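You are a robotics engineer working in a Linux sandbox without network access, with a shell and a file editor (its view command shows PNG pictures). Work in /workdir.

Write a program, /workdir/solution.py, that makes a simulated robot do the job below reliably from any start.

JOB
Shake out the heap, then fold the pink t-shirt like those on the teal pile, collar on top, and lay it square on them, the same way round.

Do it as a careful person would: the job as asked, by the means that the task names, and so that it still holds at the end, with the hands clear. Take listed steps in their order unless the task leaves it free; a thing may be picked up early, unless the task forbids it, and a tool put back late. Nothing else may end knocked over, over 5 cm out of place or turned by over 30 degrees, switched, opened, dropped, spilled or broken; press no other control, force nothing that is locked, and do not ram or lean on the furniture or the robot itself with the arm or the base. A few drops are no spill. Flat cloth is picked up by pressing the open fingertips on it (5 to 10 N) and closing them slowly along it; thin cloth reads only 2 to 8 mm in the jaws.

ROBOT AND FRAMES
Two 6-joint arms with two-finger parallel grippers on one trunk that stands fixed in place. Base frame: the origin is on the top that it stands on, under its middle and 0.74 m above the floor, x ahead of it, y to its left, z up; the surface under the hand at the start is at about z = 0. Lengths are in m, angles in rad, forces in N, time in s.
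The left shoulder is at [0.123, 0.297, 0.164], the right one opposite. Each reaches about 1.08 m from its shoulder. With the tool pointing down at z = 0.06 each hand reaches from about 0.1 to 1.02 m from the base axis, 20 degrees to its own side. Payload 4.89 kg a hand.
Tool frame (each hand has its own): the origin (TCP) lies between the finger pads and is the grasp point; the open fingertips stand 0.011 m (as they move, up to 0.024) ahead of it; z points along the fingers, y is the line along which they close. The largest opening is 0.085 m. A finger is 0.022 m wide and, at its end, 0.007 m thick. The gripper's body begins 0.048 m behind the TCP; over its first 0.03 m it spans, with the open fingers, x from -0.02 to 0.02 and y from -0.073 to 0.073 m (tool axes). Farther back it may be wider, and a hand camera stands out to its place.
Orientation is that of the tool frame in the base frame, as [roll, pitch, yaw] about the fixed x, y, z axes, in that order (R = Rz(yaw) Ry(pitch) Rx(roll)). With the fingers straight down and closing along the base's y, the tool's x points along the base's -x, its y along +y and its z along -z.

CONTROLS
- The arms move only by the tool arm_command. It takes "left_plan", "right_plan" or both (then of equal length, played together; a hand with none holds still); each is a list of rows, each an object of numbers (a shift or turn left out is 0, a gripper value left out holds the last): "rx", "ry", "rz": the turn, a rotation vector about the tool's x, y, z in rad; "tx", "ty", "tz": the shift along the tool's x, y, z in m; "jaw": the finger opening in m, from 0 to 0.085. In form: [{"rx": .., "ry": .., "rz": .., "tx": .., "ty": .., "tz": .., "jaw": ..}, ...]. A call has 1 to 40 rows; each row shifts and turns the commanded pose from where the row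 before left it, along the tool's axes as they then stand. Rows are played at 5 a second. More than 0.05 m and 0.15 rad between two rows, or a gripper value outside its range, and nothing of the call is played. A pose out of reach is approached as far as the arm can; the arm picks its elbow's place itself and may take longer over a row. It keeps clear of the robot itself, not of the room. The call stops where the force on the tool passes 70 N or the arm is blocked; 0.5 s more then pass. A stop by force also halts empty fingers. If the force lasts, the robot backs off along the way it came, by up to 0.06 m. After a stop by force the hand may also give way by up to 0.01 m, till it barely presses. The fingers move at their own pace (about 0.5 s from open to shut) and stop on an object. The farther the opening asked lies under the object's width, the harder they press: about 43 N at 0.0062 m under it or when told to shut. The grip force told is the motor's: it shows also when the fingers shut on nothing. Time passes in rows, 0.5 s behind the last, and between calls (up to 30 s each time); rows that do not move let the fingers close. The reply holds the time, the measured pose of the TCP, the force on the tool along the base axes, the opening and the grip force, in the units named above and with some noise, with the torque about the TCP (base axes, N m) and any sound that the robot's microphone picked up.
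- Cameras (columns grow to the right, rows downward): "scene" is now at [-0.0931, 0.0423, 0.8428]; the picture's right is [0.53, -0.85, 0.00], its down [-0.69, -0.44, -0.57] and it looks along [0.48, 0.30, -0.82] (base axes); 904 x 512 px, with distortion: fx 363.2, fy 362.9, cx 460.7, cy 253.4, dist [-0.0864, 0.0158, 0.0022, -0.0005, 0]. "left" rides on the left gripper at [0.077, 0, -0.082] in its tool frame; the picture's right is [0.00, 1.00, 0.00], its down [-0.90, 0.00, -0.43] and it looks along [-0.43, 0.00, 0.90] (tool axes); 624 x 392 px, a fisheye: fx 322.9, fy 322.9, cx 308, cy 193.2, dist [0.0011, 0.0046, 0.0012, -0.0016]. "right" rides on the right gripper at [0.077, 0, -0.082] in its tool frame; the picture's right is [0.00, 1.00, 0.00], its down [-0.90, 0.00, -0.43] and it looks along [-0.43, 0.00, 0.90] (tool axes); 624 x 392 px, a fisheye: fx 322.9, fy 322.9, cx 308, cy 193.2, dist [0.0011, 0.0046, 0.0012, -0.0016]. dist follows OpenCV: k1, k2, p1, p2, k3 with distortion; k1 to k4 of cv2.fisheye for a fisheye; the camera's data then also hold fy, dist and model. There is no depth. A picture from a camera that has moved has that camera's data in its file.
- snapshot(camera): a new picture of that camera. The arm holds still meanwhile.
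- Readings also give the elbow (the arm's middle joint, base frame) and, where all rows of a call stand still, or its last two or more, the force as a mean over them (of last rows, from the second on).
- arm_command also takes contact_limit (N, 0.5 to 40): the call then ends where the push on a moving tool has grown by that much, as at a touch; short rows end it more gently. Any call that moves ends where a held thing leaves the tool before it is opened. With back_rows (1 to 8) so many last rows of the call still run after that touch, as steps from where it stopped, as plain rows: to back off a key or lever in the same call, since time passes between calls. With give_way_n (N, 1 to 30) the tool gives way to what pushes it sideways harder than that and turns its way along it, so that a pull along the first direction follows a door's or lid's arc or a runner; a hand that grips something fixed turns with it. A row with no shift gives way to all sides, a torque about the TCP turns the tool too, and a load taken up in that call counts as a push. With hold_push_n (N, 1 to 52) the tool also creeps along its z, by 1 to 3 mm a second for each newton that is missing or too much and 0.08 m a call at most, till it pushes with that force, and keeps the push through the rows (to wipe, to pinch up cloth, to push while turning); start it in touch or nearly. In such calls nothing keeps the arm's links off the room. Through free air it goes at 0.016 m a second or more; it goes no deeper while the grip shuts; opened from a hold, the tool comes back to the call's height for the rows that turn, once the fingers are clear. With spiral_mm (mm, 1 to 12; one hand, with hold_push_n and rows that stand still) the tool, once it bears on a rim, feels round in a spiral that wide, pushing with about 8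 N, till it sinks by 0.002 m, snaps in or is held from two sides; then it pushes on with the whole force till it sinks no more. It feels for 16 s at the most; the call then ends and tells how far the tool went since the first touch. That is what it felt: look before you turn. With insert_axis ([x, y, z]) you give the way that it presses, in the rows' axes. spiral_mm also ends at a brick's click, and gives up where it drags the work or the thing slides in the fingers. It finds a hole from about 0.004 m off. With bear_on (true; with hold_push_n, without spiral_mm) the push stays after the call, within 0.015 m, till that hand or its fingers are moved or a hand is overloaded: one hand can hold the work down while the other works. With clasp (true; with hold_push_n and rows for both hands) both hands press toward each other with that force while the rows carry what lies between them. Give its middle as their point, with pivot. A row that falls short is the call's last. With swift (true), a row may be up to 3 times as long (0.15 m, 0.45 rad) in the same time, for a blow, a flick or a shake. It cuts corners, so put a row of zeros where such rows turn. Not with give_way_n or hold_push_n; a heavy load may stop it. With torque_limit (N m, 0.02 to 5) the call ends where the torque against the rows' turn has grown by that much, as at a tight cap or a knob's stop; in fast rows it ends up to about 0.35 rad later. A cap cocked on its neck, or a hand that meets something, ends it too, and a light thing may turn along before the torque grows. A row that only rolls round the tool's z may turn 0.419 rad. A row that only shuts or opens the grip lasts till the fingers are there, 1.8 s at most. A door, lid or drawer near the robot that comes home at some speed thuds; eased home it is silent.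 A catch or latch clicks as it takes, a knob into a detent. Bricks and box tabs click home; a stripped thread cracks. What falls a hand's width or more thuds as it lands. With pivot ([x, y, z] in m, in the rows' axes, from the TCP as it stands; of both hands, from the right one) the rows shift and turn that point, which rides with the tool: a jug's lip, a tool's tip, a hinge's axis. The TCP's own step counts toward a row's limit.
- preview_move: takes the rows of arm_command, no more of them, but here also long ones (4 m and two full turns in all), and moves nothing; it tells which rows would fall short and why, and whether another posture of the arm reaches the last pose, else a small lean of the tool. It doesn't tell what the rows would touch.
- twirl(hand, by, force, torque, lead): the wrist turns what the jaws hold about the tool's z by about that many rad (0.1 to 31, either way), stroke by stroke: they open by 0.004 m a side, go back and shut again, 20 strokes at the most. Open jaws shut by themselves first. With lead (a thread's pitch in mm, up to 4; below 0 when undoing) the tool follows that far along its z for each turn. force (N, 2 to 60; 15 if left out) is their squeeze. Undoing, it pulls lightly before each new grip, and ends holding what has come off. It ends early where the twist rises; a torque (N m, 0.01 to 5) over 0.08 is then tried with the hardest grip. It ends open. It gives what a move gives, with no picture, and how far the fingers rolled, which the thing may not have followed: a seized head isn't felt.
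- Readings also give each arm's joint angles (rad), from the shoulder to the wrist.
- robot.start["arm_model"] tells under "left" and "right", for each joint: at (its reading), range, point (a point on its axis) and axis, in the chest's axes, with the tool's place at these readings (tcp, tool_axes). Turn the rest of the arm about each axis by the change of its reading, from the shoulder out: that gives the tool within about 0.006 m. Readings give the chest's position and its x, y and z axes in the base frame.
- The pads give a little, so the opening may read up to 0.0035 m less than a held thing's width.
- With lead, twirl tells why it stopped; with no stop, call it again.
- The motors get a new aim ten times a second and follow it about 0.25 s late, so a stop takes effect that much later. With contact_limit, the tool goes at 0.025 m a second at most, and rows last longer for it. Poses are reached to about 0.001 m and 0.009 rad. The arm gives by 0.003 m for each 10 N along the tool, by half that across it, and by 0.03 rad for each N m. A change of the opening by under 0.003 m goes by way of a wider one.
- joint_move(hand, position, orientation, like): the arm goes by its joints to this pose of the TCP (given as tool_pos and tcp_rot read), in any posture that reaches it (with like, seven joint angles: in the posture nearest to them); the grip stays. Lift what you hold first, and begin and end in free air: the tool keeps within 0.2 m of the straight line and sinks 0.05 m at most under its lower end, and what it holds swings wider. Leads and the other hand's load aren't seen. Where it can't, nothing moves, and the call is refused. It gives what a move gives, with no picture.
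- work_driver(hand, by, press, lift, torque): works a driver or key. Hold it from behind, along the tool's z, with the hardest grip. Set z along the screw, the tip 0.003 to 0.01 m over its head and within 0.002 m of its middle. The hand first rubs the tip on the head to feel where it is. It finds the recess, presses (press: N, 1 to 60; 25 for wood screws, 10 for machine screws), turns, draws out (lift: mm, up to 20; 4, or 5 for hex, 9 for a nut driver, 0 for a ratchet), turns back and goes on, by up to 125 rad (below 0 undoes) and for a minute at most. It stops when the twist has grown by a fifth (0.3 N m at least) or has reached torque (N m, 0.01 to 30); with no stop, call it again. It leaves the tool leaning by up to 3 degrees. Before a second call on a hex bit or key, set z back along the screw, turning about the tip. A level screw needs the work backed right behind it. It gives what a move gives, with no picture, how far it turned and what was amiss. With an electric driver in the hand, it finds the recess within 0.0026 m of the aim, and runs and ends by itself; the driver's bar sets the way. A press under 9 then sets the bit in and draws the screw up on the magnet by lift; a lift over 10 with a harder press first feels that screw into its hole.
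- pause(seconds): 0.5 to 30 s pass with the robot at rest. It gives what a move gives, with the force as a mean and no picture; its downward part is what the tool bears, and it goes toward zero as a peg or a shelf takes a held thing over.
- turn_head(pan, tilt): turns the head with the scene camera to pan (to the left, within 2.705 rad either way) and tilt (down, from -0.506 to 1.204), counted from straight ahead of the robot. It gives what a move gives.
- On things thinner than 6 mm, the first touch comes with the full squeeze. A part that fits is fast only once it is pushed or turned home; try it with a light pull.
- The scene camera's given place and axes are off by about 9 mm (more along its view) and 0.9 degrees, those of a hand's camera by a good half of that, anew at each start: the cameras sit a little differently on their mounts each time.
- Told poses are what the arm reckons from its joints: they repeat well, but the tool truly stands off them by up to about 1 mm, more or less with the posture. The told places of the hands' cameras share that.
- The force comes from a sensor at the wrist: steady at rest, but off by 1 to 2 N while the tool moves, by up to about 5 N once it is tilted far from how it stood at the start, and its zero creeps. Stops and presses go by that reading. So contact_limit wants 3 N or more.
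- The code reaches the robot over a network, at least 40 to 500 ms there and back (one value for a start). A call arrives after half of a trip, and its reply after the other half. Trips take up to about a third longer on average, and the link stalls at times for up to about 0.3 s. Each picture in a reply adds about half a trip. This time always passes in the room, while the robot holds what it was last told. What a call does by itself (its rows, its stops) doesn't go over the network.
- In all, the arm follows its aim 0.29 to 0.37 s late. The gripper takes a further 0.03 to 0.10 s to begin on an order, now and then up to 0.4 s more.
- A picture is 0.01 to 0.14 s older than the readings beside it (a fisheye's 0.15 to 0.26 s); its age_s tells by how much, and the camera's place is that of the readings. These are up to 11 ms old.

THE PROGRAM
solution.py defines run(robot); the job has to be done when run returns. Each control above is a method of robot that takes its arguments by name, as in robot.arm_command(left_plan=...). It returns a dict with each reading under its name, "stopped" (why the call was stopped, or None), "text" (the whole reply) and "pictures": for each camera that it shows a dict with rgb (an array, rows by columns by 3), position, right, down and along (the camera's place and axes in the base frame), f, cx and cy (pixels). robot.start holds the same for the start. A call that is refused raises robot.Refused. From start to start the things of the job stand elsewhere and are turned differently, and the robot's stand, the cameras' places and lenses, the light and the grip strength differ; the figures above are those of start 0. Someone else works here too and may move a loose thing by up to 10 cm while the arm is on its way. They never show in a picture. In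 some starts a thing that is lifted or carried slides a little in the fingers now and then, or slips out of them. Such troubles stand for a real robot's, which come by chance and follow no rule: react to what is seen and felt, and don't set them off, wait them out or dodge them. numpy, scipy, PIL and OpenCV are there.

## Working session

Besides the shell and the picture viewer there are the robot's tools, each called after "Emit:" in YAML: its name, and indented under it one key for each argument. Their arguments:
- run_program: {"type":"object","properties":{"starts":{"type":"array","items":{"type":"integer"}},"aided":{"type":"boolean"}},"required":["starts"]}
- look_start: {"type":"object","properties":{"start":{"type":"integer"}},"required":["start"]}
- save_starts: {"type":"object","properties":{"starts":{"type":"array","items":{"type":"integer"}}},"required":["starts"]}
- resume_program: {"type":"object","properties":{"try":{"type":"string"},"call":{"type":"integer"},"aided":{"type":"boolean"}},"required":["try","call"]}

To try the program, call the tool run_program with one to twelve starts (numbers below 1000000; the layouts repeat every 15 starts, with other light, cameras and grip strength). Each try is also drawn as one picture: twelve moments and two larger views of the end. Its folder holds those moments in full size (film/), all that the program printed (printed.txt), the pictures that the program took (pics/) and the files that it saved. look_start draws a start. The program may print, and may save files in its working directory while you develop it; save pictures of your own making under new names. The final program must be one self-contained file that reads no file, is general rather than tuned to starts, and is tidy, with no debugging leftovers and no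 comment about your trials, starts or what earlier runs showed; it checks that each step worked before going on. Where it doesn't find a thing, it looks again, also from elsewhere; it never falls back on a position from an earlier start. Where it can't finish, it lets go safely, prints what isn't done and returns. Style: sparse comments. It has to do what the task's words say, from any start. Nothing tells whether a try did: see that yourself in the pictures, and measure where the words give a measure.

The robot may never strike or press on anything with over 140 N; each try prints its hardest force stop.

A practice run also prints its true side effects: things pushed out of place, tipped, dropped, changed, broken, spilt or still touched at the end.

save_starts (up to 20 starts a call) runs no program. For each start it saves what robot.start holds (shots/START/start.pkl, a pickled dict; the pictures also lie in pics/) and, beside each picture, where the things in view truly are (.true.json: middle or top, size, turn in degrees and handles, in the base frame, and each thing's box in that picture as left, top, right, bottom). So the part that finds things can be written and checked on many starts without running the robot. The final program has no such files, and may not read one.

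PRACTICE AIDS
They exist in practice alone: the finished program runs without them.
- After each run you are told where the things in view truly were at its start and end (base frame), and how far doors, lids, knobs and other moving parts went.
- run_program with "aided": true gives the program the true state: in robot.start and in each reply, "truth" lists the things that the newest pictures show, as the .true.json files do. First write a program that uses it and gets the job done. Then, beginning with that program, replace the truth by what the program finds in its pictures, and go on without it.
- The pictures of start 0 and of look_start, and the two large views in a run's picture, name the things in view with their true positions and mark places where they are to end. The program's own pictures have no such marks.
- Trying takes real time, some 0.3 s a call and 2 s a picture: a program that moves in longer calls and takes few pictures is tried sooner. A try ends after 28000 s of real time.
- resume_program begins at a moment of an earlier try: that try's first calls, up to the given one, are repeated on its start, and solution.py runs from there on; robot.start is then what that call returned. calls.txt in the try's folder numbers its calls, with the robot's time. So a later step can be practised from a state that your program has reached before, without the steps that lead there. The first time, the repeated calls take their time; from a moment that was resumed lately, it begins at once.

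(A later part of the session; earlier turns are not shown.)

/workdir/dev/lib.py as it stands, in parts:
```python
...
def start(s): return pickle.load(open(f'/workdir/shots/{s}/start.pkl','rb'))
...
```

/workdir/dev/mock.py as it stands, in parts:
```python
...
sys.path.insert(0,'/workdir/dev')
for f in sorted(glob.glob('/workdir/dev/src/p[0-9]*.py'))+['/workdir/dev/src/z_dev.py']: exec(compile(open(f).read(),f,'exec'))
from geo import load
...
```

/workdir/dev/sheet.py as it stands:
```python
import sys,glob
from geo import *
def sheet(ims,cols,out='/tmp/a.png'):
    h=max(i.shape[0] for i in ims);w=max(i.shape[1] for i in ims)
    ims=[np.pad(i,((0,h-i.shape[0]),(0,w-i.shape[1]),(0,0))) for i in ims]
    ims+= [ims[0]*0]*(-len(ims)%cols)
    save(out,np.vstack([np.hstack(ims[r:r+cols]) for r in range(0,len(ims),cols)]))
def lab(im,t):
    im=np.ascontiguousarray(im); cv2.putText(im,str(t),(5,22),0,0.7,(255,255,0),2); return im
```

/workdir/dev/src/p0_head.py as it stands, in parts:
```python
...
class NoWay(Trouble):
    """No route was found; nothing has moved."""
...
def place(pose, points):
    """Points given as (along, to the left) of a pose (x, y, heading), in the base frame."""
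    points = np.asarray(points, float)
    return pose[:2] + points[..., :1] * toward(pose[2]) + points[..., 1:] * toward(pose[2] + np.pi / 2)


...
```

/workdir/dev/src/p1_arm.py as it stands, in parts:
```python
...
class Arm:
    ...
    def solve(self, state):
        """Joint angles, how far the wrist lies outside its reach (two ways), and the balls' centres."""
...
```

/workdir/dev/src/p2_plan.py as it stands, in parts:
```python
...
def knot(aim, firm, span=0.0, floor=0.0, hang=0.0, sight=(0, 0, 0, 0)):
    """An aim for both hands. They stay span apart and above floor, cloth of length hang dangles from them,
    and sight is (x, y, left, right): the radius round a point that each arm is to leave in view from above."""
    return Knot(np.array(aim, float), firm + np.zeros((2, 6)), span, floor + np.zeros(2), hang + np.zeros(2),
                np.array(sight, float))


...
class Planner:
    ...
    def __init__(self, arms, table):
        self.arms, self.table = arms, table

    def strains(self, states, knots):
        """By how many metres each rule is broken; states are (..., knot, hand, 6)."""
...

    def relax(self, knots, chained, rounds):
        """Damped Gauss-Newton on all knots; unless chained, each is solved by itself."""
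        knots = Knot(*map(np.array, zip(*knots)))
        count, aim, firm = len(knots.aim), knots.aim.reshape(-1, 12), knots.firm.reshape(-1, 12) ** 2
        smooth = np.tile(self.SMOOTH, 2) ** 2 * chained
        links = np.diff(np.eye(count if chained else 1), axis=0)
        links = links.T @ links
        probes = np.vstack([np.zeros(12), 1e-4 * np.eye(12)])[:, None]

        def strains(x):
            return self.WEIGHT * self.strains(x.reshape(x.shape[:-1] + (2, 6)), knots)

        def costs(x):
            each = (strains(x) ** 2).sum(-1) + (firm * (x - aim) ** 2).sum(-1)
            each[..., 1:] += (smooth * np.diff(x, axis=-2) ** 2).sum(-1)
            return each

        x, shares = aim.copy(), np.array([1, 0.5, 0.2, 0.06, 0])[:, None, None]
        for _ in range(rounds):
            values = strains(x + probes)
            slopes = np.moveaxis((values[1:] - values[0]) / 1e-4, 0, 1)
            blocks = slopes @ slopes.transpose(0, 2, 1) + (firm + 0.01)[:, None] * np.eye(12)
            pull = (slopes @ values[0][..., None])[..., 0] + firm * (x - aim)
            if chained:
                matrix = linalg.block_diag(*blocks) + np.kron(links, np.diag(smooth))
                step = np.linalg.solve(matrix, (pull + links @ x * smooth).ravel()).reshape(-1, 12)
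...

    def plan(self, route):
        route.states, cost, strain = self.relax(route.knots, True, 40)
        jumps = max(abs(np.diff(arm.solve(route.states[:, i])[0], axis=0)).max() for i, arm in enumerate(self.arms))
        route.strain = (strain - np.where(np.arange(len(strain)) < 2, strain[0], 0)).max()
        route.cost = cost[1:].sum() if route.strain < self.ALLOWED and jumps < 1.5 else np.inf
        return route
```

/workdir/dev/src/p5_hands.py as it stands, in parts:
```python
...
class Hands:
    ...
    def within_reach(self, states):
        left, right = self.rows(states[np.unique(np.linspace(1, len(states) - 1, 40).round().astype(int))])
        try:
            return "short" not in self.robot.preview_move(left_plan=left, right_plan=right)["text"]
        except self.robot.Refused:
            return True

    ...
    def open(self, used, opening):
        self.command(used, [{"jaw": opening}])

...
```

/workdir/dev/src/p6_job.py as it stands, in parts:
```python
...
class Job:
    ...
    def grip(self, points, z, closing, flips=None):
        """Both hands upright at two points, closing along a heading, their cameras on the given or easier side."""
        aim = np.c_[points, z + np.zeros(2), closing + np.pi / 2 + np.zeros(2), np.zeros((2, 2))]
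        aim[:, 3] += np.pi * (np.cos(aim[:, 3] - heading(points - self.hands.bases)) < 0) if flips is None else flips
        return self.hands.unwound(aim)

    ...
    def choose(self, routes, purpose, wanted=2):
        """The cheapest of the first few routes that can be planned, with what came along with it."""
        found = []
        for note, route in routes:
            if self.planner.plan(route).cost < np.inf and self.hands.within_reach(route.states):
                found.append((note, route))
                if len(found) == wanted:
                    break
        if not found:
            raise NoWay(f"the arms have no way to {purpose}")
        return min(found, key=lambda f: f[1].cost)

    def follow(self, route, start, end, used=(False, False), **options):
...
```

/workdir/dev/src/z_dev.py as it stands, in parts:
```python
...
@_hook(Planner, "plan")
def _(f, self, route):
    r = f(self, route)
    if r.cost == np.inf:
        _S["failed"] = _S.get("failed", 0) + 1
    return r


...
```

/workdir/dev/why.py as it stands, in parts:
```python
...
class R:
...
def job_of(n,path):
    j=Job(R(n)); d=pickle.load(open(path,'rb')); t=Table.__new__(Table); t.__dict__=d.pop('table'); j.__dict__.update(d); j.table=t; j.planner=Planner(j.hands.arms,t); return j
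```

```bash
cd /workdir/dev; cat > t.py <<'EOF'
from why import *
j=Job(R(0)); print(j.hands.arms[0].limits, j.hands.arms[1].limits, j.hands.robot.start['arm_model']['left']['range'])
rng=np.random.default_rng(0)
for n in (0,1,2,3,4,5,8,10):
    j=job_of(n,sorted(glob.glob(f'/tmp/mock{n}/job*.pkl'))[0]); print(n,j.pile)
    span=0.142
    for extra in (0,0.03):
      for flips in FLIPS:
        ends=place(j.pile,[(-0.194-extra,span/2),(-0.194-extra,-span/2)])
        aim=j.grip(ends,0.068,j.pile[2],flips)
        ks=[]
        for k in range(60):
            a=aim.copy(); a[:,3:]+=rng.normal(0,0.35,(2,3)); ks.append(knot(a,NEAR*[1,1,1,2,1,3]))
        x,c,s=j.planner.relax(ks,False,15)
        ks=Knot(*map(np.array,zip(*ks)))
        c=(((x-aim)*NEAR*[1,1,1,2,1,3])**2).sum((1,2))+100*(s>0.004)
        b=c.argmin()
        # polish
        print('  ',extra,np.round(aim[:,3],2),f'{c[b]:.2f}',np.round((x[b]-aim)[:,3:],2).tolist(), np.round([j.hands.arms[i].solve(x[b][i])[0][5] for i in (0,1)],2))
EOF
python t.py | cut -c1-330
```

```text
[[-2.867  2.867]
 [-1.558  1.855]
 [ 0.135  2.762]
 [-1.052  4.665]
 [ 0.4    2.742]
 [-2.954  2.954]] [[-2.867  2.867]
 [-1.558  1.855]
 [ 0.135  2.762]
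 [-1.052  4.665]
 [ 0.4    2.742]
 [-2.954  2.954]] [[-2.96706, 2.96706], [-1.65806, 1.95477], [0.0, 0.0], [0.03491, 2.86234], [-1.15192, 4.76475], [-2.96706, 2.96706], [-3.05433, 3.05433]]
0 [ 0.216 -0.172  6.086]
   0 [1.37 1.37] 0.17 [[0.34, 0.1, 0.17], [-0.13, 0.03, -0.13]] [2.96 0.08]
   0 [ 1.37 -1.77] 0.14 [[0.1, 0.15, 0.2], [-0.09, -0.22, 0.32]] [ 2.73 -2.79]
   0 [-1.77  1.37] 0.08 [[0.21, -0.17, -0.08], [-0.1, 0.09, -0.16]] [-0.24  0.09]
   0 [-1.77 -1.77] 0.13 [[0.08, -0.16, -0.28], [0.19, -0.09, 0.18]] [-0.46  2.93]
   0.03 [1.37 1.37] 100.11 [[0.07, 0.14, 0.21], [-0.1, 0.23, -0.21]] [2.75 0.37]
   0.03 [ 1.37 -1.77] 100.17 [[0.06, 0.17, 0.35], [-0.12, -0.24, 0.2]] [ 2.68 -2.75]
   0.03 [-1.77  1.37] 0.40 [[-0.02, -0.56, -0.4], [-0.49, 0.21, -0.07]] [-0.4   0.64]
   0.03 [-1.77 -1.77] 100.11 [[-0.04, -0.13, -0.22], [0.07, -0.22, 0.24]] [-0.49 -2.95]
1 [ 0.212 -0.262 -0.353]
   0 [1.22 1.22] 0.11 [[0.19, -0.5, 0.01], [0.07, -0.33, -0.26]] [2.67 0.13]
   0 [ 1.22 -1.92] 0.07 [[0.05, -0.64, -0.1], [0.19, 0.09, 0.1]] [2.57 2.96]
   0 [-1.92  1.22] 0.06 [[0.05, 0.43, -0.21], [0.02, -0.52, -0.05]] [-0.76 -0.06]
   0 [-1.92 -1.92] 0.04 [[0.14, 0.5, -0.08], [0.05, 0.27, -0.01]] [-0.58  2.96]
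   0.03 [1.22 1.22] 0.13 [[-0.04, -0.01, 0.19], [-0.26, 0.21, -0.2]] [2.47 0.77]
   0.03 [1.22 4.36] 0.07 [[0.13, -0.56, 0.14], [-0.05, 0.32, 0.13]] [ 2.56 -2.96]
   0.03 [-1.92  1.22] 0.04 [[-0.09, 0.51, -0.1], [-0.06, -0.55, 0.0]] [-0.81  0.03]
   0.03 [-1.92  4.36] 0.07 [[-0.18, 0.35, 0.07], [0.17, 0.12, -0.04]] [-0.79  2.96]
2 [ 0.163 -0.2    6.275]
   0 [1.56 1.56] 0.22 [[-0.01, 0.14, 0.3], [-0.17, 0.24, -0.37]] [2.91 0.64]
   0 [ 1.56 -1.58] 0.17 [[-0.0, 0.03, 0.38], [-0.03, -0.1, 0.24]] [ 2.86 -2.96]
   0 [-1.58  1.56] 0.22 [[0.27, -0.2, -0.27], [-0.16, -0.25, -0.28]] [0.04 0.25]
   0 [-1.58 -1.58] 0.20 [[-0.18, -0.1, -0.32], [0.23, -0.03, 0.2]] [-0.41  2.96]
   0.03 [1.56 1.56] 0.24 [[-0.01, 0.21, 0.36], [-0.29, 0.28, -0.23]] [2.94 0.79]
   0.03 [ 1.56 -1.58] 0.21 [[-0.14, -0.45, 0.43], [-0.01, 0.22, 0.2]] [ 2.66 -2.96]
   0.03 [-1.58  1.56] 0.16 [[0.17, -0.25, -0.35], [0.1, -0.23, -0.14]] [-0.03  0.04]
   0.03 [-1.58 -1.58] 0.19 [[-0.03, -0.15, -0.4], [0.23, -0.08, 0.07]] [-0.25  2.93]
3 [ 0.267 -0.221 -0.1  ]
   0 [1.47 1.47] 0.12 [[0.09, -0.81, 0.07], [0.17, -0.47, 0.24]] [ 2.77 -0.71]
   0 [ 1.47 -1.67] 0.05 [[0.14, -0.69, -0.08], [-0.04, 0.37, -0.01]] [2.91 2.64]
   0 [-1.67  1.47] 0.05 [[-0.01, 0.44, 0.01], [-0.1, -0.5, -0.16]] [-0.45 -0.24]
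   0 [-1.67 -1.67] 0.05 [[-0.04, 0.76, 0.08], [-0.07, 0.43, -0.08]] [-0.44  2.62]
   0.03 [1.47 1.47] 0.18 [[-0.24, -0.62, -0.12], [0.18, -0.46, -0.26]] [ 2.55 -0.21]
   0.03 [ 1.47 -1.67] 0.08 [[0.21, -0.59, 0.08], [0.1, 0.32, 0.02]] [2.96 2.68]
   0.03 [-1.67  1.47] 0.11 [[-0.18, 0.36, 0.04], [0.25, -0.49, -0.03]] [-0.56 -0.44]
   0.03 [-1.67 -1.67] 0.06 [[0.02, 0.27, -0.07], [0.15, 0.16, 0.18]] [-0.39  2.71]
4 [ 0.208 -0.21   0.001]
   0 [1.57 1.57] 0.17 [[0.1, -0.22, 0.25], [0.13, -0.52, -0.31]] [ 2.94 -0.09]
   0 [ 1.57 -1.57] 0.08 [[-0.13, -0.61, 0.14], [-0.02, 0.17, 0.21]] [2.72 2.95]
   0 [-1.57  1.57] 0.12 [[-0.16, 0.23, -0.2], [0.07, -0.53, -0.23]] [-0.46 -0.13]
   0 [-1.57 -1.57] 0.15 [[-0.05, 0.2, -0.22], [0.2, 0.19, 0.28]] [-0.34  2.89]
   0.03 [1.57 1.57] 0.17 [[0.02, -0.38, 0.28], [-0.06, -0.38, -0.33]] [2.88 0.14]
   0.03 [ 1.57 -1.57] 0.12 [[-0.18, -0.58, 0.25], [0.09, 0.16, 0.11]] [2.64 2.9 ]
   0.03 [-1.57  1.57] 0.19 [[0.11, -0.03, -0.37], [-0.13, -0.42, -0.23]] [-0.17  0.08]
   0.03 [-1.57 -1.57] 0.16 [[-0.08, 0.18, -0.35], [0.16, 0.16, 0.19]] [-0.4   2.96]
5 [ 0.088 -0.19  -0.001]
   0 [-4.71  1.57] 0.06 [[0.01, -0.6, -0.2], [-0.12, -0.12, -0.02]] [-2.96  0.27]
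   0 [-4.71  4.71] 0.14 [[0.08, -0.55, -0.12], [0.16, 0.3, -0.32]] [-2.92  2.83]
   0 [-1.57  1.57] 0.08 [[0.19, -0.31, 0.08], [-0.07, 0.23, -0.2]] [0.23 0.64]
   0 [-1.57  4.71] 0.18 [[0.15, -0.39, -0.16], [0.19, -0.22, 0.33]] [ 0.1  -2.65]
   0.03 [-4.71  1.57] 0.15 [[0.32, -0.49, 0.16], [0.13, 0.06, 0.03]] [-2.73  0.17]
   0.03 [-4.71  4.71] 0.09 [[-0.01, -0.66, -0.13], [-0.2, 0.39, -0.11]] [-2.96 -2.9 ]
   0.03 [-1.57  1.57] 0.01 [[0.03, -0.26, 0.01], [0.03, 0.16, 0.05]] [0.13 0.29]
   0.03 [-1.57  4.71] 0.04 [[0.09, 0.51, -0.01], [0.13, -0.14, -0.04]] [ 0.22 -2.96]
8 [ 0.128 -0.19   0.001]
   0 [1.57 1.57] 0.28 [[0.02, 0.21, 0.42], [-0.3, 0.19, -0.23]] [2.95 0.71]
   0 [ 1.57 -1.57] 0.26 [[-0.04, -0.33, 0.48], [0.12, 0.05, 0.25]] [ 2.78 -2.95]
   0 [-1.57  1.57] 0.07 [[0.02, -0.35, -0.09], [0.07, 0.08, -0.26]] [-0.03  0.29]
   0 [-1.57 -1.57] 0.16 [[0.11, -0.32, -0.3], [0.02, -0.2, 0.29]] [-0.05 -2.7 ]
   0.03 [-4.71  1.57] 0.33 [[0.39, 0.44, 0.18], [-0.38, 0.17, -0.01]] [-2.87  0.66]
   0.03 [-4.71  4.71] 0.36 [[0.06, 0.22, 0.63], [-0.18, -0.14, 0.01]] [ 2.93 -2.73]
   0.03 [-1.57  1.57] 0.23 [[0.28, -0.39, -0.41], [-0.11, -0.18, -0.03]] [0.11 0.22]
   0.03 [-1.57  4.71] 0.33 [[0.2, -0.39, -0.14], [0.49, -0.1, 0.16]] [0.14 2.97]
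10 [ 0.141 -0.197 -0.201]
   0 [1.37 1.37] 0.17 [[-0.22, -0.2, 0.35], [-0.13, 0.07, -0.07]] [2.39 0.39]
   0 [1.37 4.51] 0.15 [[0.07, -0.08, 0.39], [0.06, -0.18, 0.13]] [ 2.7  -2.82]
   0 [-1.77  1.37] 0.11 [[-0.1, -0.35, -0.27], [-0.15, 0.08, -0.12]] [-0.41  0.49]
   0 [-1.77  4.51] 0.17 [[0.0, -0.34, -0.36], [-0.16, -0.33, 0.19]] [-0.37 -2.38]
   0.03 [1.37 1.37] 0.25 [[-0.18, -0.17, 0.52], [0.01, 0.11, 0.04]] [2.38 0.27]
   0.03 [1.37 4.51] 0.28 [[-0.07, 0.21, 0.51], [-0.23, -0.3, 0.05]] [ 2.64 -2.34]
   0.03 [-1.77  1.37] 0.11 [[0.01, -0.44, -0.24], [-0.21, 0.17, -0.1]] [-0.25  0.71]
   0.03 [-1.77  4.51] 0.19 [[0.13, -0.46, -0.32], [0.26, -0.2, 0.1]] [-0.19 -2.95]
```

```bash
cd /workdir/dev; python - <<'EOF'
import re
p='src/p2_plan.py'; s=open(p).read()
s=s.replace('''    def relax(self, knots, chained, rounds):
        """Damped Gauss-Newton on all knots; unless chained, each is solved by itself."""''','''    def relax(self, knots, chained, rounds, start=None):
        """Damped Gauss-Newton on all knots; unless chained, each is solved by itself."""''')
s=s.replace('''        x, shares = aim.copy(), np.array''','''        x = aim.copy() if start is None else start.reshape(-1, 12)
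        shares = np.array''')
i=s.index('    def plan(self, route):')
s=s[:i]+'''    def plan(self, route, retries=0):
        """Each retry begins from the best of many postures at the knot that was most strained."""
        start, index = None, np.arange(len(route.knots))
        for left in range(retries, -1, -1):
            route.states, cost, strain = self.relax(route.knots, True, 40, start)
            strain[:2] -= strain[0]
            joints = [arm.solve(route.states[:, i])[0] for i, arm in enumerate(self.arms)]
            route.strain = strain.max() + (abs(np.diff(joints, axis=1)).max() > 1.5)
            route.cost = cost[1:].sum() if route.strain < self.ALLOWED else np.inf
            if route.cost < np.inf or not left:
                return route
            worst = strain.argmax()
            scatter = self.random.normal(0, [0, 0, 0, 0.35, 0.35, 0.35], (40, 2, 6))
            tries, costs, _ = self.relax([route.knots[worst]] * 40, False, 15, route.knots[worst].aim + scatter)
            window = np.exp(-((index - worst) / 5) ** 2) * (index > 0)
            start = route.states + window[:, None, None] * (tries[costs.argmin()] - route.states[worst])


'''
s=s.replace("        self.arms, self.table = arms, table\n","        self.arms, self.table = arms, table\n        self.random = np.random.default_rng(0)\n")
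open(p,'w').write(s)
p='src/p6_job.py'; s=open(p).read()
s=s.replace('''        found = []
        for note, route in routes:
            if self.planner.plan(route).cost < np.inf and self.hands.within_reach(route.states):
                found.append((note, route))
                if len(found) == wanted:
                    break
        if not found:
            raise NoWay(f"the arms have no way to {purpose}")
        return min(found, key=lambda f: f[1].cost)
''','''        for retries in (0, 3):
            found, failed = [], []
            for note, route in routes:
                good = self.planner.plan(route, retries).cost < np.inf and self.hands.within_reach(route.states)
                (found if good else failed).append((note, route))
                if len(found) == wanted:
                    break
            if found:
                return min(found, key=lambda f: f[1].cost)
            routes = sorted(failed, key=lambda f: f[1].strain)[:4]
        raise NoWay(f"the arms have no way to {purpose}")
''')
open(p,'w').write(s)
p='src/z_dev.py'; s=open(p).read()
s=s.replace('''def _(f, self, route):
    r = f(self, route)''','''def _(f, self, route, *a):
    r = f(self, route, *a)''')
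open(p,'w').write(s)
EOF
cat > mocks.sh <<'EOF'
export OMP_NUM_THREADS=1 OPENBLAS_NUM_THREADS=1
echo $@ | tr ' ' '\n' | xargs -P2 -I{} sh -c 'python /workdir/dev/mock.py {} $SEED > /tmp/m{}.txt 2>&1'; for s in $@; do echo "== $s: $(sort /tmp/m$s.txt | uniq -c | cut -c5-150 | tail -5 | tr '\n' '|')"; done
EOF
sh mocks.sh 2 8 10 5; grep -h "carry" /tmp/mock{2,8,10,5}/log.txt | cut -c1-200 | head -20
```

```text
== 2:   1 2 cpu 26 clock 121|  1 The shirt lies folded on the pile.|
== 8:   1 8 cpu 25 clock 119|  1 The shirt lies folded on the pile.|
== 10:   1 10 cpu 24 clock 116|  1 The shirt lies folded on the pile.|
== 5:   1 5 cpu 19 clock 121|  1 The shirt lies folded on the pile.|
[ 82   96.8]     chose carry the shirt to the pile (None, Route(28 cost 0.495 strain 0.0025)) failed 8 cpu 10.1
[ 79   94.7]     chose carry the shirt to the pile (None, Route(27 cost 0.436 strain 0.0046)) failed 8 cpu 10.5
[ 76   92.0]     chose carry the shirt to the pile (None, Route(28 cost 0.445 strain 0.0017)) failed 10 cpu 10.8
[ 75   95.0]     chose carry the shirt to the pile (None, Route(28 cost 0.558 strain 0.0067)) failed 7 cpu 5.4
```

```bash
cd /workdir/dev; cat > build.sh <<'EOF'
cd /workdir/dev; cat src/p[0-9]*.py > ../solution.py
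if [ "$1" != final ]; then cat src/z_dev.py >> ../solution.py; [ -n "$1" ] && echo "$1" >> ../solution.py; fi
python -m py_compile ../solution.py; rm -rf ../__pycache__
EOF
sh build.sh "STEPS = 7"
```

```text
(no output)
```

Emit:
run_program:
  starts: [0,1,5,7,11,12]

```text
start 0: the program ran to its end; ended at 204 s after 91 calls; force stops 0; side effects: none; picture: runs/014_start0/film.png
truly, at the start (base frame, m): pink t-shirt middle [0.362, 0.413, 0.032], its own corners (two of the hem, then the upper outer ends) [[0.281, 0.382, 0.002], [0.353, 0.416, 0.002], [0.429, 0.326, 0.001], [0.291, 0.474, 0.001]], the middle of its top edge [0.455, 0.404, 0.002], 20% lying open; stick pin leaflet middle [0.574, 0.815, 0.353], turned -90.0 degrees
truly, at the end (base frame, m): pink t-shirt middle [0.366, 0.152, 0.011], its own corners (two of the hem, then the upper outer ends) [[0.15, 0.086, 0.002], [0.168, 0.073, 0.01], [0.457, 0.196, 0.019], [0.452, 0.17, 0.001]], the middle of its top edge [0.547, 0.217, 0.01], 43% lying open; folded teal t-shirt middle [0.129, -0.175, 0.031], turned -100.0 degrees; folded teal t-shirt middle [0.139, -0.178, 0.01], turned -102.0 degrees
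Trying again: the arms have no way to carry the shirt to the pile
Trying again: the arms have no way to carry the shirt to the pile
Trying again: the arms have no way to carry the shirt to the pile
Not done: the shirt doesn't lie neatly folded on the pile

start 1: the program ran to its end; ended at 114 s after 95 calls; force stops 0; side effects: none; picture: runs/014_start1/film.png
truly, at the start (base frame, m): pink t-shirt middle [0.323, 0.31, 0.032], its own corners (two of the hem, then the upper outer ends) [[0.238, 0.319, 0.002], [0.317, 0.316, 0.001], [0.342, 0.201, 0.001], [0.29, 0.397, 0.001]], the middle of its top edge [0.402, 0.258, 0.002], 21% lying open; stick pin leaflet middle [0.574, 0.815, 0.353], turned -90.0 degrees; charm display leaflet middle [0.574, 0.815, 0.053], turned -90.0 degrees
truly, at the end (base frame, m): pink t-shirt middle [0.371, 0.079, 0.005], its own corners (two of the hem, then the upper outer ends) [[0.149, 0.213, 0.002], [0.146, -0.076, 0.004], [0.455, -0.079, 0.001], [0.475, 0.244, 0.001]], the middle of its top edge [0.571, 0.074, 0.002], 92% lying open; folded teal t-shirt middle [0.104, -0.208, 0.031], turned -110.0 degrees; folded teal t-shirt middle [0.113, -0.205, 0.01], turned -112.0 degrees
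Trying again: the shirt was moved
Trying again: the shirt was moved
Trying again: the shirt was moved
Trying again: the shirt was moved
Trying again: the shirt was moved
Not done: the shirt doesn't lie neatly folded on the pile

start 5: the program ran to its end; ended at 186 s after 109 calls; force stops 0; side effects: none; picture: runs/014_start5/film.png
truly, at the start (base frame, m): pink t-shirt middle [0.279, 0.415, 0.032], its own corners (two of the hem, then the upper outer ends) [[0.193, 0.41, 0.002], [0.271, 0.42, 0.001], [0.316, 0.311, 0.001], [0.23, 0.495, 0.001]], the middle of its top edge [0.365, 0.378, 0.002], 21% lying open; stick pin leaflet middle [0.474, 0.815, 0.353], turned -90.0 degrees
truly, at the end (base frame, m): pink t-shirt middle [0.372, -0.09, 0.009], its own corners (two of the hem, then the upper outer ends) [[0.152, -0.085, 0.004], [0.152, -0.114, 0.002], [0.467, -0.066, 0.008], [0.471, -0.14, 0.001]], the middle of its top edge [0.566, -0.093, 0.002], 50% lying open; folded teal t-shirt middle [-0.028, -0.183, 0.031], turned -88.0 degrees; folded teal t-shirt middle [-0.018, -0.179, 0.01], turned -91.0 degrees
Trying again: the arms have no way to carry the shirt to the pile
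Trying again: the arms have no way to carry the shirt to the pile
Not done: the shirt doesn't lie neatly folded on the pile

start 7: the program ran to its end; ended at 240 s after 142 calls; force stops 0; side effects: none; picture: runs/014_start7/film.png
truly, at the start (base frame, m): pink t-shirt middle [0.505, -0.511, 0.032], its own corners (two of the hem, then the upper outer ends) [[0.572, -0.456, 0.002], [0.514, -0.51, 0.002], [0.415, -0.447, 0.001], [0.59, -0.548, 0.001]], the middle of its top edge [0.413, -0.529, 0.002], 21% lying open; folded teal t-shirt middle [0.337, -0.007, 0.031], turned 131.0 degrees; folded teal t-shirt middle [0.329, -0.013, 0.01], turned 128.0 degrees
truly, at the end (base frame, m): pink t-shirt middle [0.481, -0.459, 0.013], its own corners (two of the hem, then the upper outer ends) [[0.643, -0.341, 0.023], [0.581, -0.595, 0.046], [0.306, -0.503, 0.001], [0.556, -0.495, 0.001]], the middle of its top edge [0.369, -0.416, 0.003], 44% lying open; stick pin leaflet middle [0.666, -0.982, 0.353], turned 135.0 degrees; charm display leaflet middle [0.666, -0.982, 0.053], turned 135.0 degrees
Trying again: a move ended early: out of reach
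Trying again: a move ended early: stopped in row 7 (left hand): the arm was blocked (arm near the other arm); the commanded pose is now the measured one
Trying again: a move ended early: stopped in row 34 (right hand): the arm was blocked (forearm on something outside); the commanded pose is now the measured one
Not done: the shirt doesn't lie neatly folded on the pile

start 11: the program ran to its end; ended at 236 s after 172 calls; force stops 0; side effects: none; picture: runs/014_start11/film.png
truly, at the start (base frame, m): pink t-shirt middle [0.587, -0.486, 0.032], its own corners (two of the hem, then the upper outer ends) [[0.661, -0.441, 0.002], [0.596, -0.486, 0.002], [0.506, -0.41, 0.001], [0.667, -0.534, 0.001]], the middle of its top edge [0.493, -0.492, 0.002], 21% lying open; folded teal t-shirt middle [0.263, 0.037, 0.031], turned 105.0 degrees; folded teal t-shirt middle [0.259, 0.029, 0.01], turned 102.0 degrees; stick pin leaflet middle [0.666, -0.982, 0.353], turned 135.0 degrees
truly, at the end (base frame, m): pink t-shirt middle [0.511, -0.319, 0.008], its own corners (two of the hem, then the upper outer ends) [[0.38, -0.46, 0.021], [0.633, -0.474, 0.034], [0.7, -0.223, 0.001], [0.366, -0.199, 0.03]], the middle of its top edge [0.486, -0.155, 0.002], 77% lying open
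Trying again: the shirt was moved
Not done: the shirt doesn't lie neatly folded on the pile

start 12: the program ran to its end; ended at 235 s after 169 calls; force stops 0; side effects: none; picture: runs/014_start12/film.png
truly, at the start (base frame, m): pink t-shirt middle [0.459, -0.504, 0.032], its own corners (two of the hem, then the upper outer ends) [[0.526, -0.45, 0.002], [0.468, -0.504, 0.002], [0.369, -0.441, 0.001], [0.544, -0.541, 0.001]], the middle of its top edge [0.367, -0.523, 0.002], 20% lying open; folded teal t-shirt middle [0.274, 0.032, 0.031], turned 148.0 degrees; folded teal t-shirt middle [0.275, 0.016, 0.01], turned 145.0 degrees
truly, at the end (base frame, m): pink t-shirt middle [0.625, -0.219, 0.018], its own corners (two of the hem, then the upper outer ends) [[0.765, -0.314, 0.005], [0.698, -0.214, 0.002], [0.458, -0.038, 0.024], [0.785, -0.339, 0.009]], the middle of its top edge [0.584, -0.212, 0.002], 26% lying open; folded teal t-shirt middle [0.274, 0.032, 0.031], turned 148.0 degrees; folded teal t-shirt middle [0.275, 0.016, 0.01], turned 145.0 degrees
Trying again: a move ended early: out of reach
Trying again: the fingers caught no cloth
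Not done: the shirt doesn't lie neatly folded on the pile
```

```bash
cd /workdir/dev; cat > vs.py <<'EOF'
import sys,glob,cv2,numpy as np
from sheet import sheet,lab
# usage: vs.py size cols run_start[:from-to] ...
size,cols=int(sys.argv[1]),int(sys.argv[2]); ims=[]
for a in sys.argv[3:]:
    name,_,r=a.partition(':'); fs=sorted(glob.glob(f'/workdir/runs/{name}/v*.png'))
    if r: fs=eval(f'fs[{r}]') if ':' in r else [fs[int(k)] for k in r.split(',') if -len(fs)<=int(k)<len(fs)]
    for f in fs:
        im=cv2.resize(cv2.imread(f)[...,::-1],(size,size),interpolation=cv2.INTER_AREA); cv2.putText(im,name.split('start')[1],(4,size-6),0,0.5,(255,255,0),1,cv2.LINE_AA); ims.append(im)
    if not r: ims+=[ims[0]*0]*(-len(ims)%cols)
sheet(ims,cols)
EOF
python vs.py 330 6 014_start0:0:6 014_start1:0:6 014_start5:0:6; ls ../runs/014_start0; grep -v "cmd " ../runs/014_start1/log.txt | cut -c1-200 | sed -n 1,60p
```

```text
calls.txt
film
film.png
job013.pkl
job030.pkl
job047.pkl
job060.pkl
job076.pkl
job081.pkl
job086.pkl
log.txt
look013.pkl
look016.pkl
look033.pkl
look050.pkl
look063.pkl
look079.pkl
look084.pkl
look089.pkl
pics
printed.txt
solution.py
v01.png
v02.png
v03.png
v04.png
v05.png
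v06.png
v07.png
v08.png
[  0    0.0] > survey
[ 10    9.3]   < glimpse [0.356, 0.278] cpu 0.2
[ 10    9.3]   < glimpse [0.102, -0.227] cpu 0.1
[ 11    9.3]   chose look from above (1, Route(7 cost 0.033 strain 0.0000)) failed 0 cpu 0.0
[ 14   13.9]   chose look from above (1, Route(3 cost 0.003 strain 0.0000)) failed 0 cpu 0.0
[ 16   16.2]   picture 1 Patch(area 0.0352 at [0.107, -0.207] cut 0.000)
[ 16   16.2]   < pile_pose ([0.213, -0.245, -0.346], 0.0015) cpu 0.1
[ 16   16.2] > find_spots
[ 16   16.2]   < folding_costs arr(30,) cpu 1.3
[ 16   16.2] > step
[ 17   16.2]   chose look from above (0, Route(5 cost 0.026 strain 0.0000)) failed 0 cpu 0.0
[ 19   20.8]   picture 2 Patch(area 0.0290 at [0.323, 0.304] cut 0.000)
[ 19   20.8]   < shirt_pose ([0.244, 0.409, 2.163], 11.6526) cpu 0.1
[ 19   20.8]   > spread Patch(area 0.0290 at [0.323, 0.304] cut 0.000) [0.244, 0.409, 2.163] 11.6526
[ 19   20.8]     < hem_poses () cpu 0.0
[ 19   20.8]     > lift_two Patch(area 0.0290 at [0.323, 0.304] cut 0.000) [[0.345, 0.203], [0.282, 0.401]] 0.4200 0.3800 _
[ 21   20.8]       chose lift the shirt with both hands ((-1, [0.525, 0.143, 0.41, 1.0]), Route(31 cost 0.297 strain 0.0003)) failed 2 cpu 0.6
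[ 21   20.8]       > take Route(31 cost 0.297 strain 0.0003) [1.0, 1.0] Patch(area 0.0290 at [0.323, 0.304] cut 0.000) 0.0350
[ 23   20.8]         < still_there True cpu 0.0
[ 26   35.8]       > stretch 0.5000
[ 28   42.2]       < stretch 0.4134 cpu 0.0
[ 28   42.2]       > shake [1.0, 1.0] [0.917, 0.399]
[ 29   45.0]       > put_down [1.0, 1.0] ((0.0000, [0.525, 0.143, 0.41, 1.0]), (0.0005, [0.194, -0.0, 3.552, -1.0]), (0.0023, [0.566, 0.076, 0.41, 1.0]), (0.0047, [0.622, 0.008, 0.017, 1.0]), ...48) 0
[ 30   45.0]         chose lay the shirt down ([0.525, 0.143, 0.41, 1.0], Route(11 cost 0.104 strain 0.0000)) failed 0 cpu 0.0
[ 33   52.1] < step False cpu 3.5
[ 33   52.1] > step
[ 34   52.1]   chose look from above (1, Route(6 cost 0.039 strain 0.0000)) failed 0 cpu 0.0
[ 36   55.2]   picture 3 Patch(area 0.0879 at [0.408, 0.119] cut 0.000)
[ 36   55.2]   < shirt_pose ([0.369, 0.298, 1.851], 2.4771) cpu 0.1
[ 36   55.2]   > spread Patch(area 0.0879 at [0.408, 0.119] cut 0.000) [0.369, 0.298, 1.851] 2.4771
[ 36   55.2]     < hem_poses ((0.0053, [0.666, 0.226, 0.374], [[0.225, 0.219], [0.333, -0.06]]), (0.0205, [0.538, -0.102, -1.08], [[0.462, 0.321], [0.225, 0.219]]), (0.0208, [0.365, 0.384, -4.522], [[
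[ 36   55.2]     > lift_hem Patch(area 0.0879 at [0.408, 0.119] cut 0.000) [0.666, 0.226, 0.374] [[0.225, 0.219], [0.333, -0.06]]
[ 36   55.2]       < shows_print True cpu 0.0
[ 36   55.2]       > lift_two Patch(area 0.0879 at [0.408, 0.119] cut 0.000) [[0.243, 0.211], [0.343, -0.043]] 0.2680 0.4250 _ (exact, True)
[ 38   55.2]         chose lift the shirt with both hands ((1, [0.161, 0.068, 3.159, -1.0]), Route(29 cost 0.248 strain 0.0000)) failed 0 cpu 0.2
[ 38   55.2]         > take Route(29 cost 0.248 strain 0.0000) [1.0, 1.0] Patch(area 0.0879 at [0.408, 0.119] cut 0.000) 0.0350
[ 40   55.2]           < still_there True cpu 0.0
[ 43   69.8]         > stretch 0.3080
[ 45   72.2]         < stretch 0.2778 cpu 0.0
[ 45   72.2]         > shake [1.0, 1.0] [-1.0, -0.017]
[ 46   75.9]         > put_down [1.0, 1.0] ((0, [0.161, 0.068, 3.159, -1.0]), (0.0041, [0.161, 0.068, 3.159, -1.0]), (0.0066, [0.221, 0.103, 3.159, -1.0]), (0.0080, [0.22, -0.049, 3.552, -1.0]), ...26
[ 47   75.9]           chose lay the shirt down ([0.161, 0.068, 3.159, -1.0], Route(12 cost 0.112 strain 0.0001)) failed 0 cpu 0.0
[ 50   82.6] < step False cpu 2.0
[ 50   82.6] > step
[ 51   82.6]   chose look from above (0, Route(7 cost 0.037 strain 0.0000)) failed 0 cpu 0.0
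[ 53   87.1]   picture 4 Patch(area 0.1401 at [0.364, 0.08] cut 0.000)
[ 53   87.1]   < shirt_pose ([0.587, 0.076, -0.015], 0.6140) cpu 0.1
[ 53   87.1]   < shows_print True cpu 0.0
[ 53   87.1]   < folding_costs [0.0] cpu 0.1
[ 53   87.1]   > fold_side Patch(area 0.1401 at [0.364, 0.08] cut 0.000) [0.587, 0.076, -0.015] 1
[ 54   87.1]     preview says short
[ 56   87.1]     chose fold a side (None, Route(19 cost 0.120 strain 0.0000)) failed 0 cpu 0.3
[ 56   87.1]     > take Route(19 cost 0.120 strain 0.0000) [1.0, 1.0] Patch(area 0.1401 at [0.364, 0.08] cut 0.000) 0.0450
[ 57   87.1]       < still_there False cpu 0.0
[ 57   87.1]     ! take Moved('the shirt was moved')
[ 57   87.1]   ! fold_side Moved('the shirt was moved')
[ 57   87.1] ! step Moved('the shirt was moved')
[ 57   87.1] > recover
[ 59   90.4] > step
[ 60   90.4]   chose look from above (0, Route(2 cost 0.000 strain 0.0000)) failed 0 cpu 0.0
```

View /tmp/a.png

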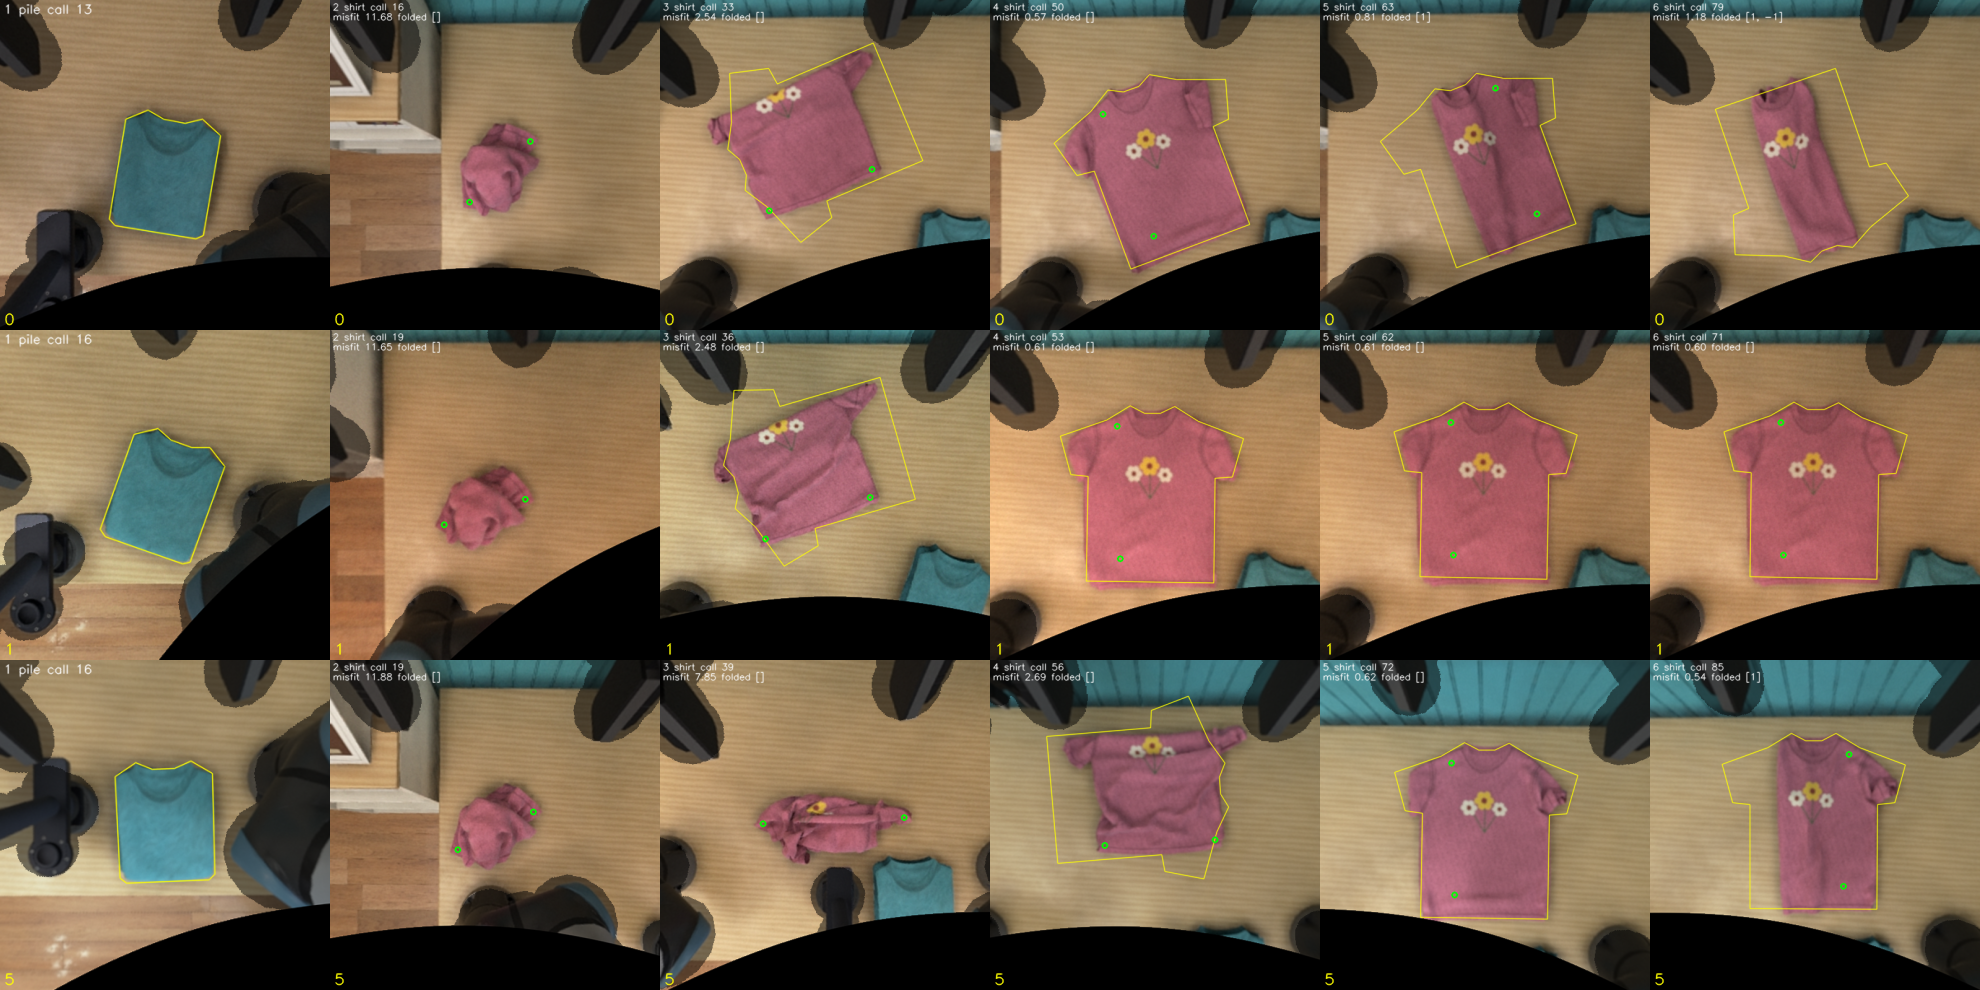

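```bash
cd /workdir/dev; python vs.py 280 7 014_start7:1:8 014_start11:1:8 014_start12:1:8; for s in 7 11 12; do echo == $s; grep -E "> lift|! step|no way|< stretch|lay the" ../runs/014_start$s/log.txt | cut -c1-190 | sed 's/Patch([^)]*)//' ; done
```

```text
== 7
[ 16   17.2]     > lift_two  [[0.407, -0.447], [0.592, -0.543]] 0.4200 0.3800 _
[ 30   45.3]       < stretch 0.3077 cpu 0.0
[ 32   48.0]         chose lay the shirt down ([0.412, -0.414, 3.944, -1.0], Route(11 cost 0.113 strain 0.0000)) failed 0 cpu 0.0
[ 41   61.0]     > lift_two  [[0.306, -0.332], [0.687, -0.381]] 0.4200 0.3800 _
[ 53   61.0]       no way lift the shirt with both hands failed 6 cpu 6.3
[ 53   61.0]     ! lift_two NoWay('the arms have no way to lift the shirt with both hands')
[ 53   61.0]     > lift_two  [[0.306, -0.332], [0.582, -0.278]] 0.4200 0.3800 _
[ 60   74.2] ! step Trouble('a move ended early: out of reach')
[ 65   78.4]     > lift_two  [[0.314, -0.335], [0.681, -0.382]] 0.4200 0.3800 _
[ 73   84.9] ! step Trouble('a move ended early: stopped in row 7 (left hand): the arm was blocked (arm near the other arm); the commanded pose is now the measured one')
[ 78   89.7]     > lift_two  [[0.319, -0.337], [0.67, -0.389]] 0.4200 0.3800 _
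[ 89  118.6]       < stretch 0.4755 cpu 0.0
[ 91  121.3]         chose lay the shirt down ([0.515, -0.496, 5.123, 1.0], Route(12 cost 0.596 strain 0.0059)) failed 0 cpu 0.2
[ 97  133.2]     > lift_two  [[0.521, -0.256], [0.317, -0.599]] 0.4200 0.3800 _
[106  159.4]       < stretch 0.4081 cpu 0.0
[108  162.2]         chose lay the shirt down ([0.623, -0.505, -0.768, 1.0], Route(11 cost 0.179 strain 0.0034)) failed 0 cpu 0.1
[114  173.1]     > lift_hem  [0.745, -0.603, -0.708] [[0.535, -0.212], [0.332, -0.449]]
[114  173.1]       > lift_two  [[0.534, -0.232], [0.352, -0.447]] 0.2680 0.4250 _ (exact, True)
[123  190.1]         < stretch 0.2870 cpu 0.0
[125  193.8]           chose lay the shirt down ([0.614, -0.469, 5.515, 1.0], Route(14 cost 0.263 strain 0.0014)) failed 0 cpu 0.1
[131  203.8]     > lift_hem  [0.357, -0.185, 2.316] ([0.526, -0.574], [0.742, -0.372])
[131  203.8]       > lift_two  [[0.528, -0.554], [0.722, -0.373]] 0.2680 0.4250 _ (exact, True)
[138  225.8] ! step Trouble('a move ended early: stopped in row 34 (right hand): the arm was blocked (forearm on something outside); the commanded pose is now the measured one')
[139  225.8]     chose lay the shirt down ([0.604, -0.468, -0.375, 1.0], Route(16 cost 0.188 strain 0.0001)) failed 13 cpu 5.5
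== 11
[ 16   18.8]     > lift_two  [[0.678, -0.531], [0.508, -0.411]] 0.4200 0.3800 _
[ 25   41.2]       < stretch 0.3401 cpu 0.0
[ 27   43.9]         chose lay the shirt down ([0.382, -0.334, 3.927, -1.0], Route(11 cost 0.108 strain 0.0000)) failed 0 cpu 0.0
[ 33   54.7]     > lift_two  [[0.264, -0.227], [0.652, -0.267]] 0.4200 0.3800 _
[ 47   54.7]       no way lift the shirt with both hands failed 4 cpu 5.5
[ 47   54.7]     ! lift_two NoWay('the arms have no way to lift the shirt with both hands')
[ 47   54.7]     > lift_two  [[0.264, -0.227], [0.645, -0.327]] 0.4200 0.3800 _
[ 61   54.7]       no way lift the shirt with both hands failed 4 cpu 4.8
[ 61   54.7]     ! lift_two NoWay('the arms have no way to lift the shirt with both hands')
[ 61   54.7]     > lift_one  [0.527, -0.145]
[ 70   84.5]         chose lay the shirt down ([0.297, -0.385, 4.32, 1.0], Route(13 cost 0.062 strain 0.0000)) failed 0 cpu 0.0
[ 76   96.0]     > lift_two  [[0.292, -0.397], [0.467, -0.041]] 0.4200 0.3800 _
[ 89  118.5]       < stretch 0.4517 cpu 0.0
[ 91  121.2]         chose lay the shirt down ([0.309, -0.361, 3.534, -1.0], Route(14 cost 0.118 strain 0.0000)) failed 0 cpu 0.0
[ 98  132.9]     > lift_two  [[0.559, -0.453], [0.232, -0.216]] 0.4200 0.3800 _
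[114  132.9]       no way lift the shirt with both hands failed 2 cpu 5.2
[114  132.9]     ! lift_two NoWay('the arms have no way to lift the shirt with both hands')
[114  132.9]     > lift_two  [[0.559, -0.453], [0.264, -0.186]] 0.4200 0.3800 _
[123  156.8]       < stretch 0.4244 cpu 0.0
[125  159.5]         chose lay the shirt down ([0.408, -0.36, 3.927, -1.0], Route(11 cost 0.107 strain 0.0000)) failed 0 cpu 0.0
[132  170.6]     > lift_hem  [0.3, -0.436, -2.373] [[0.708, -0.263], [0.496, -0.038]]
[132  170.6]       > lift_two  [[0.688, -0.26], [0.495, -0.058]] 0.2680 0.4250 _ (exact, True)
[141  187.5]         < stretch 0.2841 cpu 0.0
[143  190.6]           chose lay the shirt down ([0.437, -0.45, 4.32, -1.0], Route(12 cost 0.114 strain 0.0001)) failed 0 cpu 0.1
[149  200.9]     > lift_hem  [0.563, -0.114, 1.197] ([0.286, -0.41], [0.556, -0.521])
[149  200.9]       > lift_two  [[0.305, -0.403], [0.551, -0.502]] 0.2680 0.4250 _ (exact, True)
[158  218.5]         < stretch 0.2659 cpu 0.0
[160  221.8]           chose lay the shirt down ([0.505, -0.481, 4.712, -1.0], Route(12 cost 0.118 strain 0.0002)) failed 0 cpu 0.1
[166  232.0]     > lift_hem  [0.596, -0.129, 1.275] ([0.362, -0.486], [0.639, -0.507])
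[166  232.0]       > lift_two  [[0.379, -0.476], [0.634, -0.487]] 0.2680 0.4250 _ (exact, True)
[170  232.0] ! step Moved('the shirt was moved')
== 12
[ 16   18.3]     > lift_two  [[0.363, -0.431], [0.552, -0.529]] 0.4200 0.3800 _
[ 28   39.3]       < stretch 0.3149 cpu 0.1
[ 30   42.2]         chose lay the shirt down ([0.381, -0.363, 3.927, -1.0], Route(16 cost 0.186 strain 0.0000)) failed 0 cpu 0.0
[ 39   56.2]     > lift_two  [[0.271, -0.278], [0.537, -0.501]] 0.4200 0.3800 _
[ 56   56.2]       no way lift the shirt with both hands failed 1 cpu 3.0
[ 56   56.2]     ! lift_two NoWay('the arms have no way to lift the shirt with both hands')
[ 56   56.2]     > lift_two  [[0.271, -0.278], [0.538, -0.437]] 0.4200 0.3800 _
[ 63   68.2] ! step Trouble('a move ended early: out of reach')
[ 68   73.3]     > lift_two  [[0.274, -0.282], [0.525, -0.5]] 0.4200 0.3800 _
[ 78   88.0] ! step Trouble('the fingers caught no cloth')
[ 83   95.1]     > lift_two  [[0.3, -0.299], [0.528, -0.445]] 0.4200 0.3800 _
[ 94  116.4]       < stretch 0.3300 cpu 0.0
[ 96  119.3]         chose lay the shirt down ([0.381, -0.363, 3.927, -1.0], Route(11 cost 0.110 strain 0.0000)) failed 0 cpu 0.0
[106  133.8]     > lift_two  [[0.58, -0.498], [0.271, -0.258]] 0.4200 0.3800 _
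[117  152.9]       < stretch 0.4180 cpu 0.0
[119  156.6]         chose lay the shirt down ([0.406, -0.389, 3.927, -1.0], Route(11 cost 0.116 strain 0.0001)) failed 0 cpu 0.1
[128  171.1]     > lift_two  [[0.587, -0.405], [0.257, -0.241]] 0.4200 0.3800 _
[139  188.5]       < stretch 0.3682 cpu 0.0
[142  191.3]         chose lay the shirt down ([0.381, -0.363, 3.927, -1.0], Route(11 cost 0.116 strain 0.0000)) failed 0 cpu 0.1
[151  205.0]     > lift_two  [[0.549, -0.458], [0.256, -0.241]] 0.4200 0.3800 _
[162  224.2]       < stretch 0.4227 cpu 0.0
[166  227.2]         chose lay the shirt down ([0.603, -0.191, 0.785, 1.0], Route(16 cost 0.197 strain 0.0002)) failed 0 cpu 0.3
```

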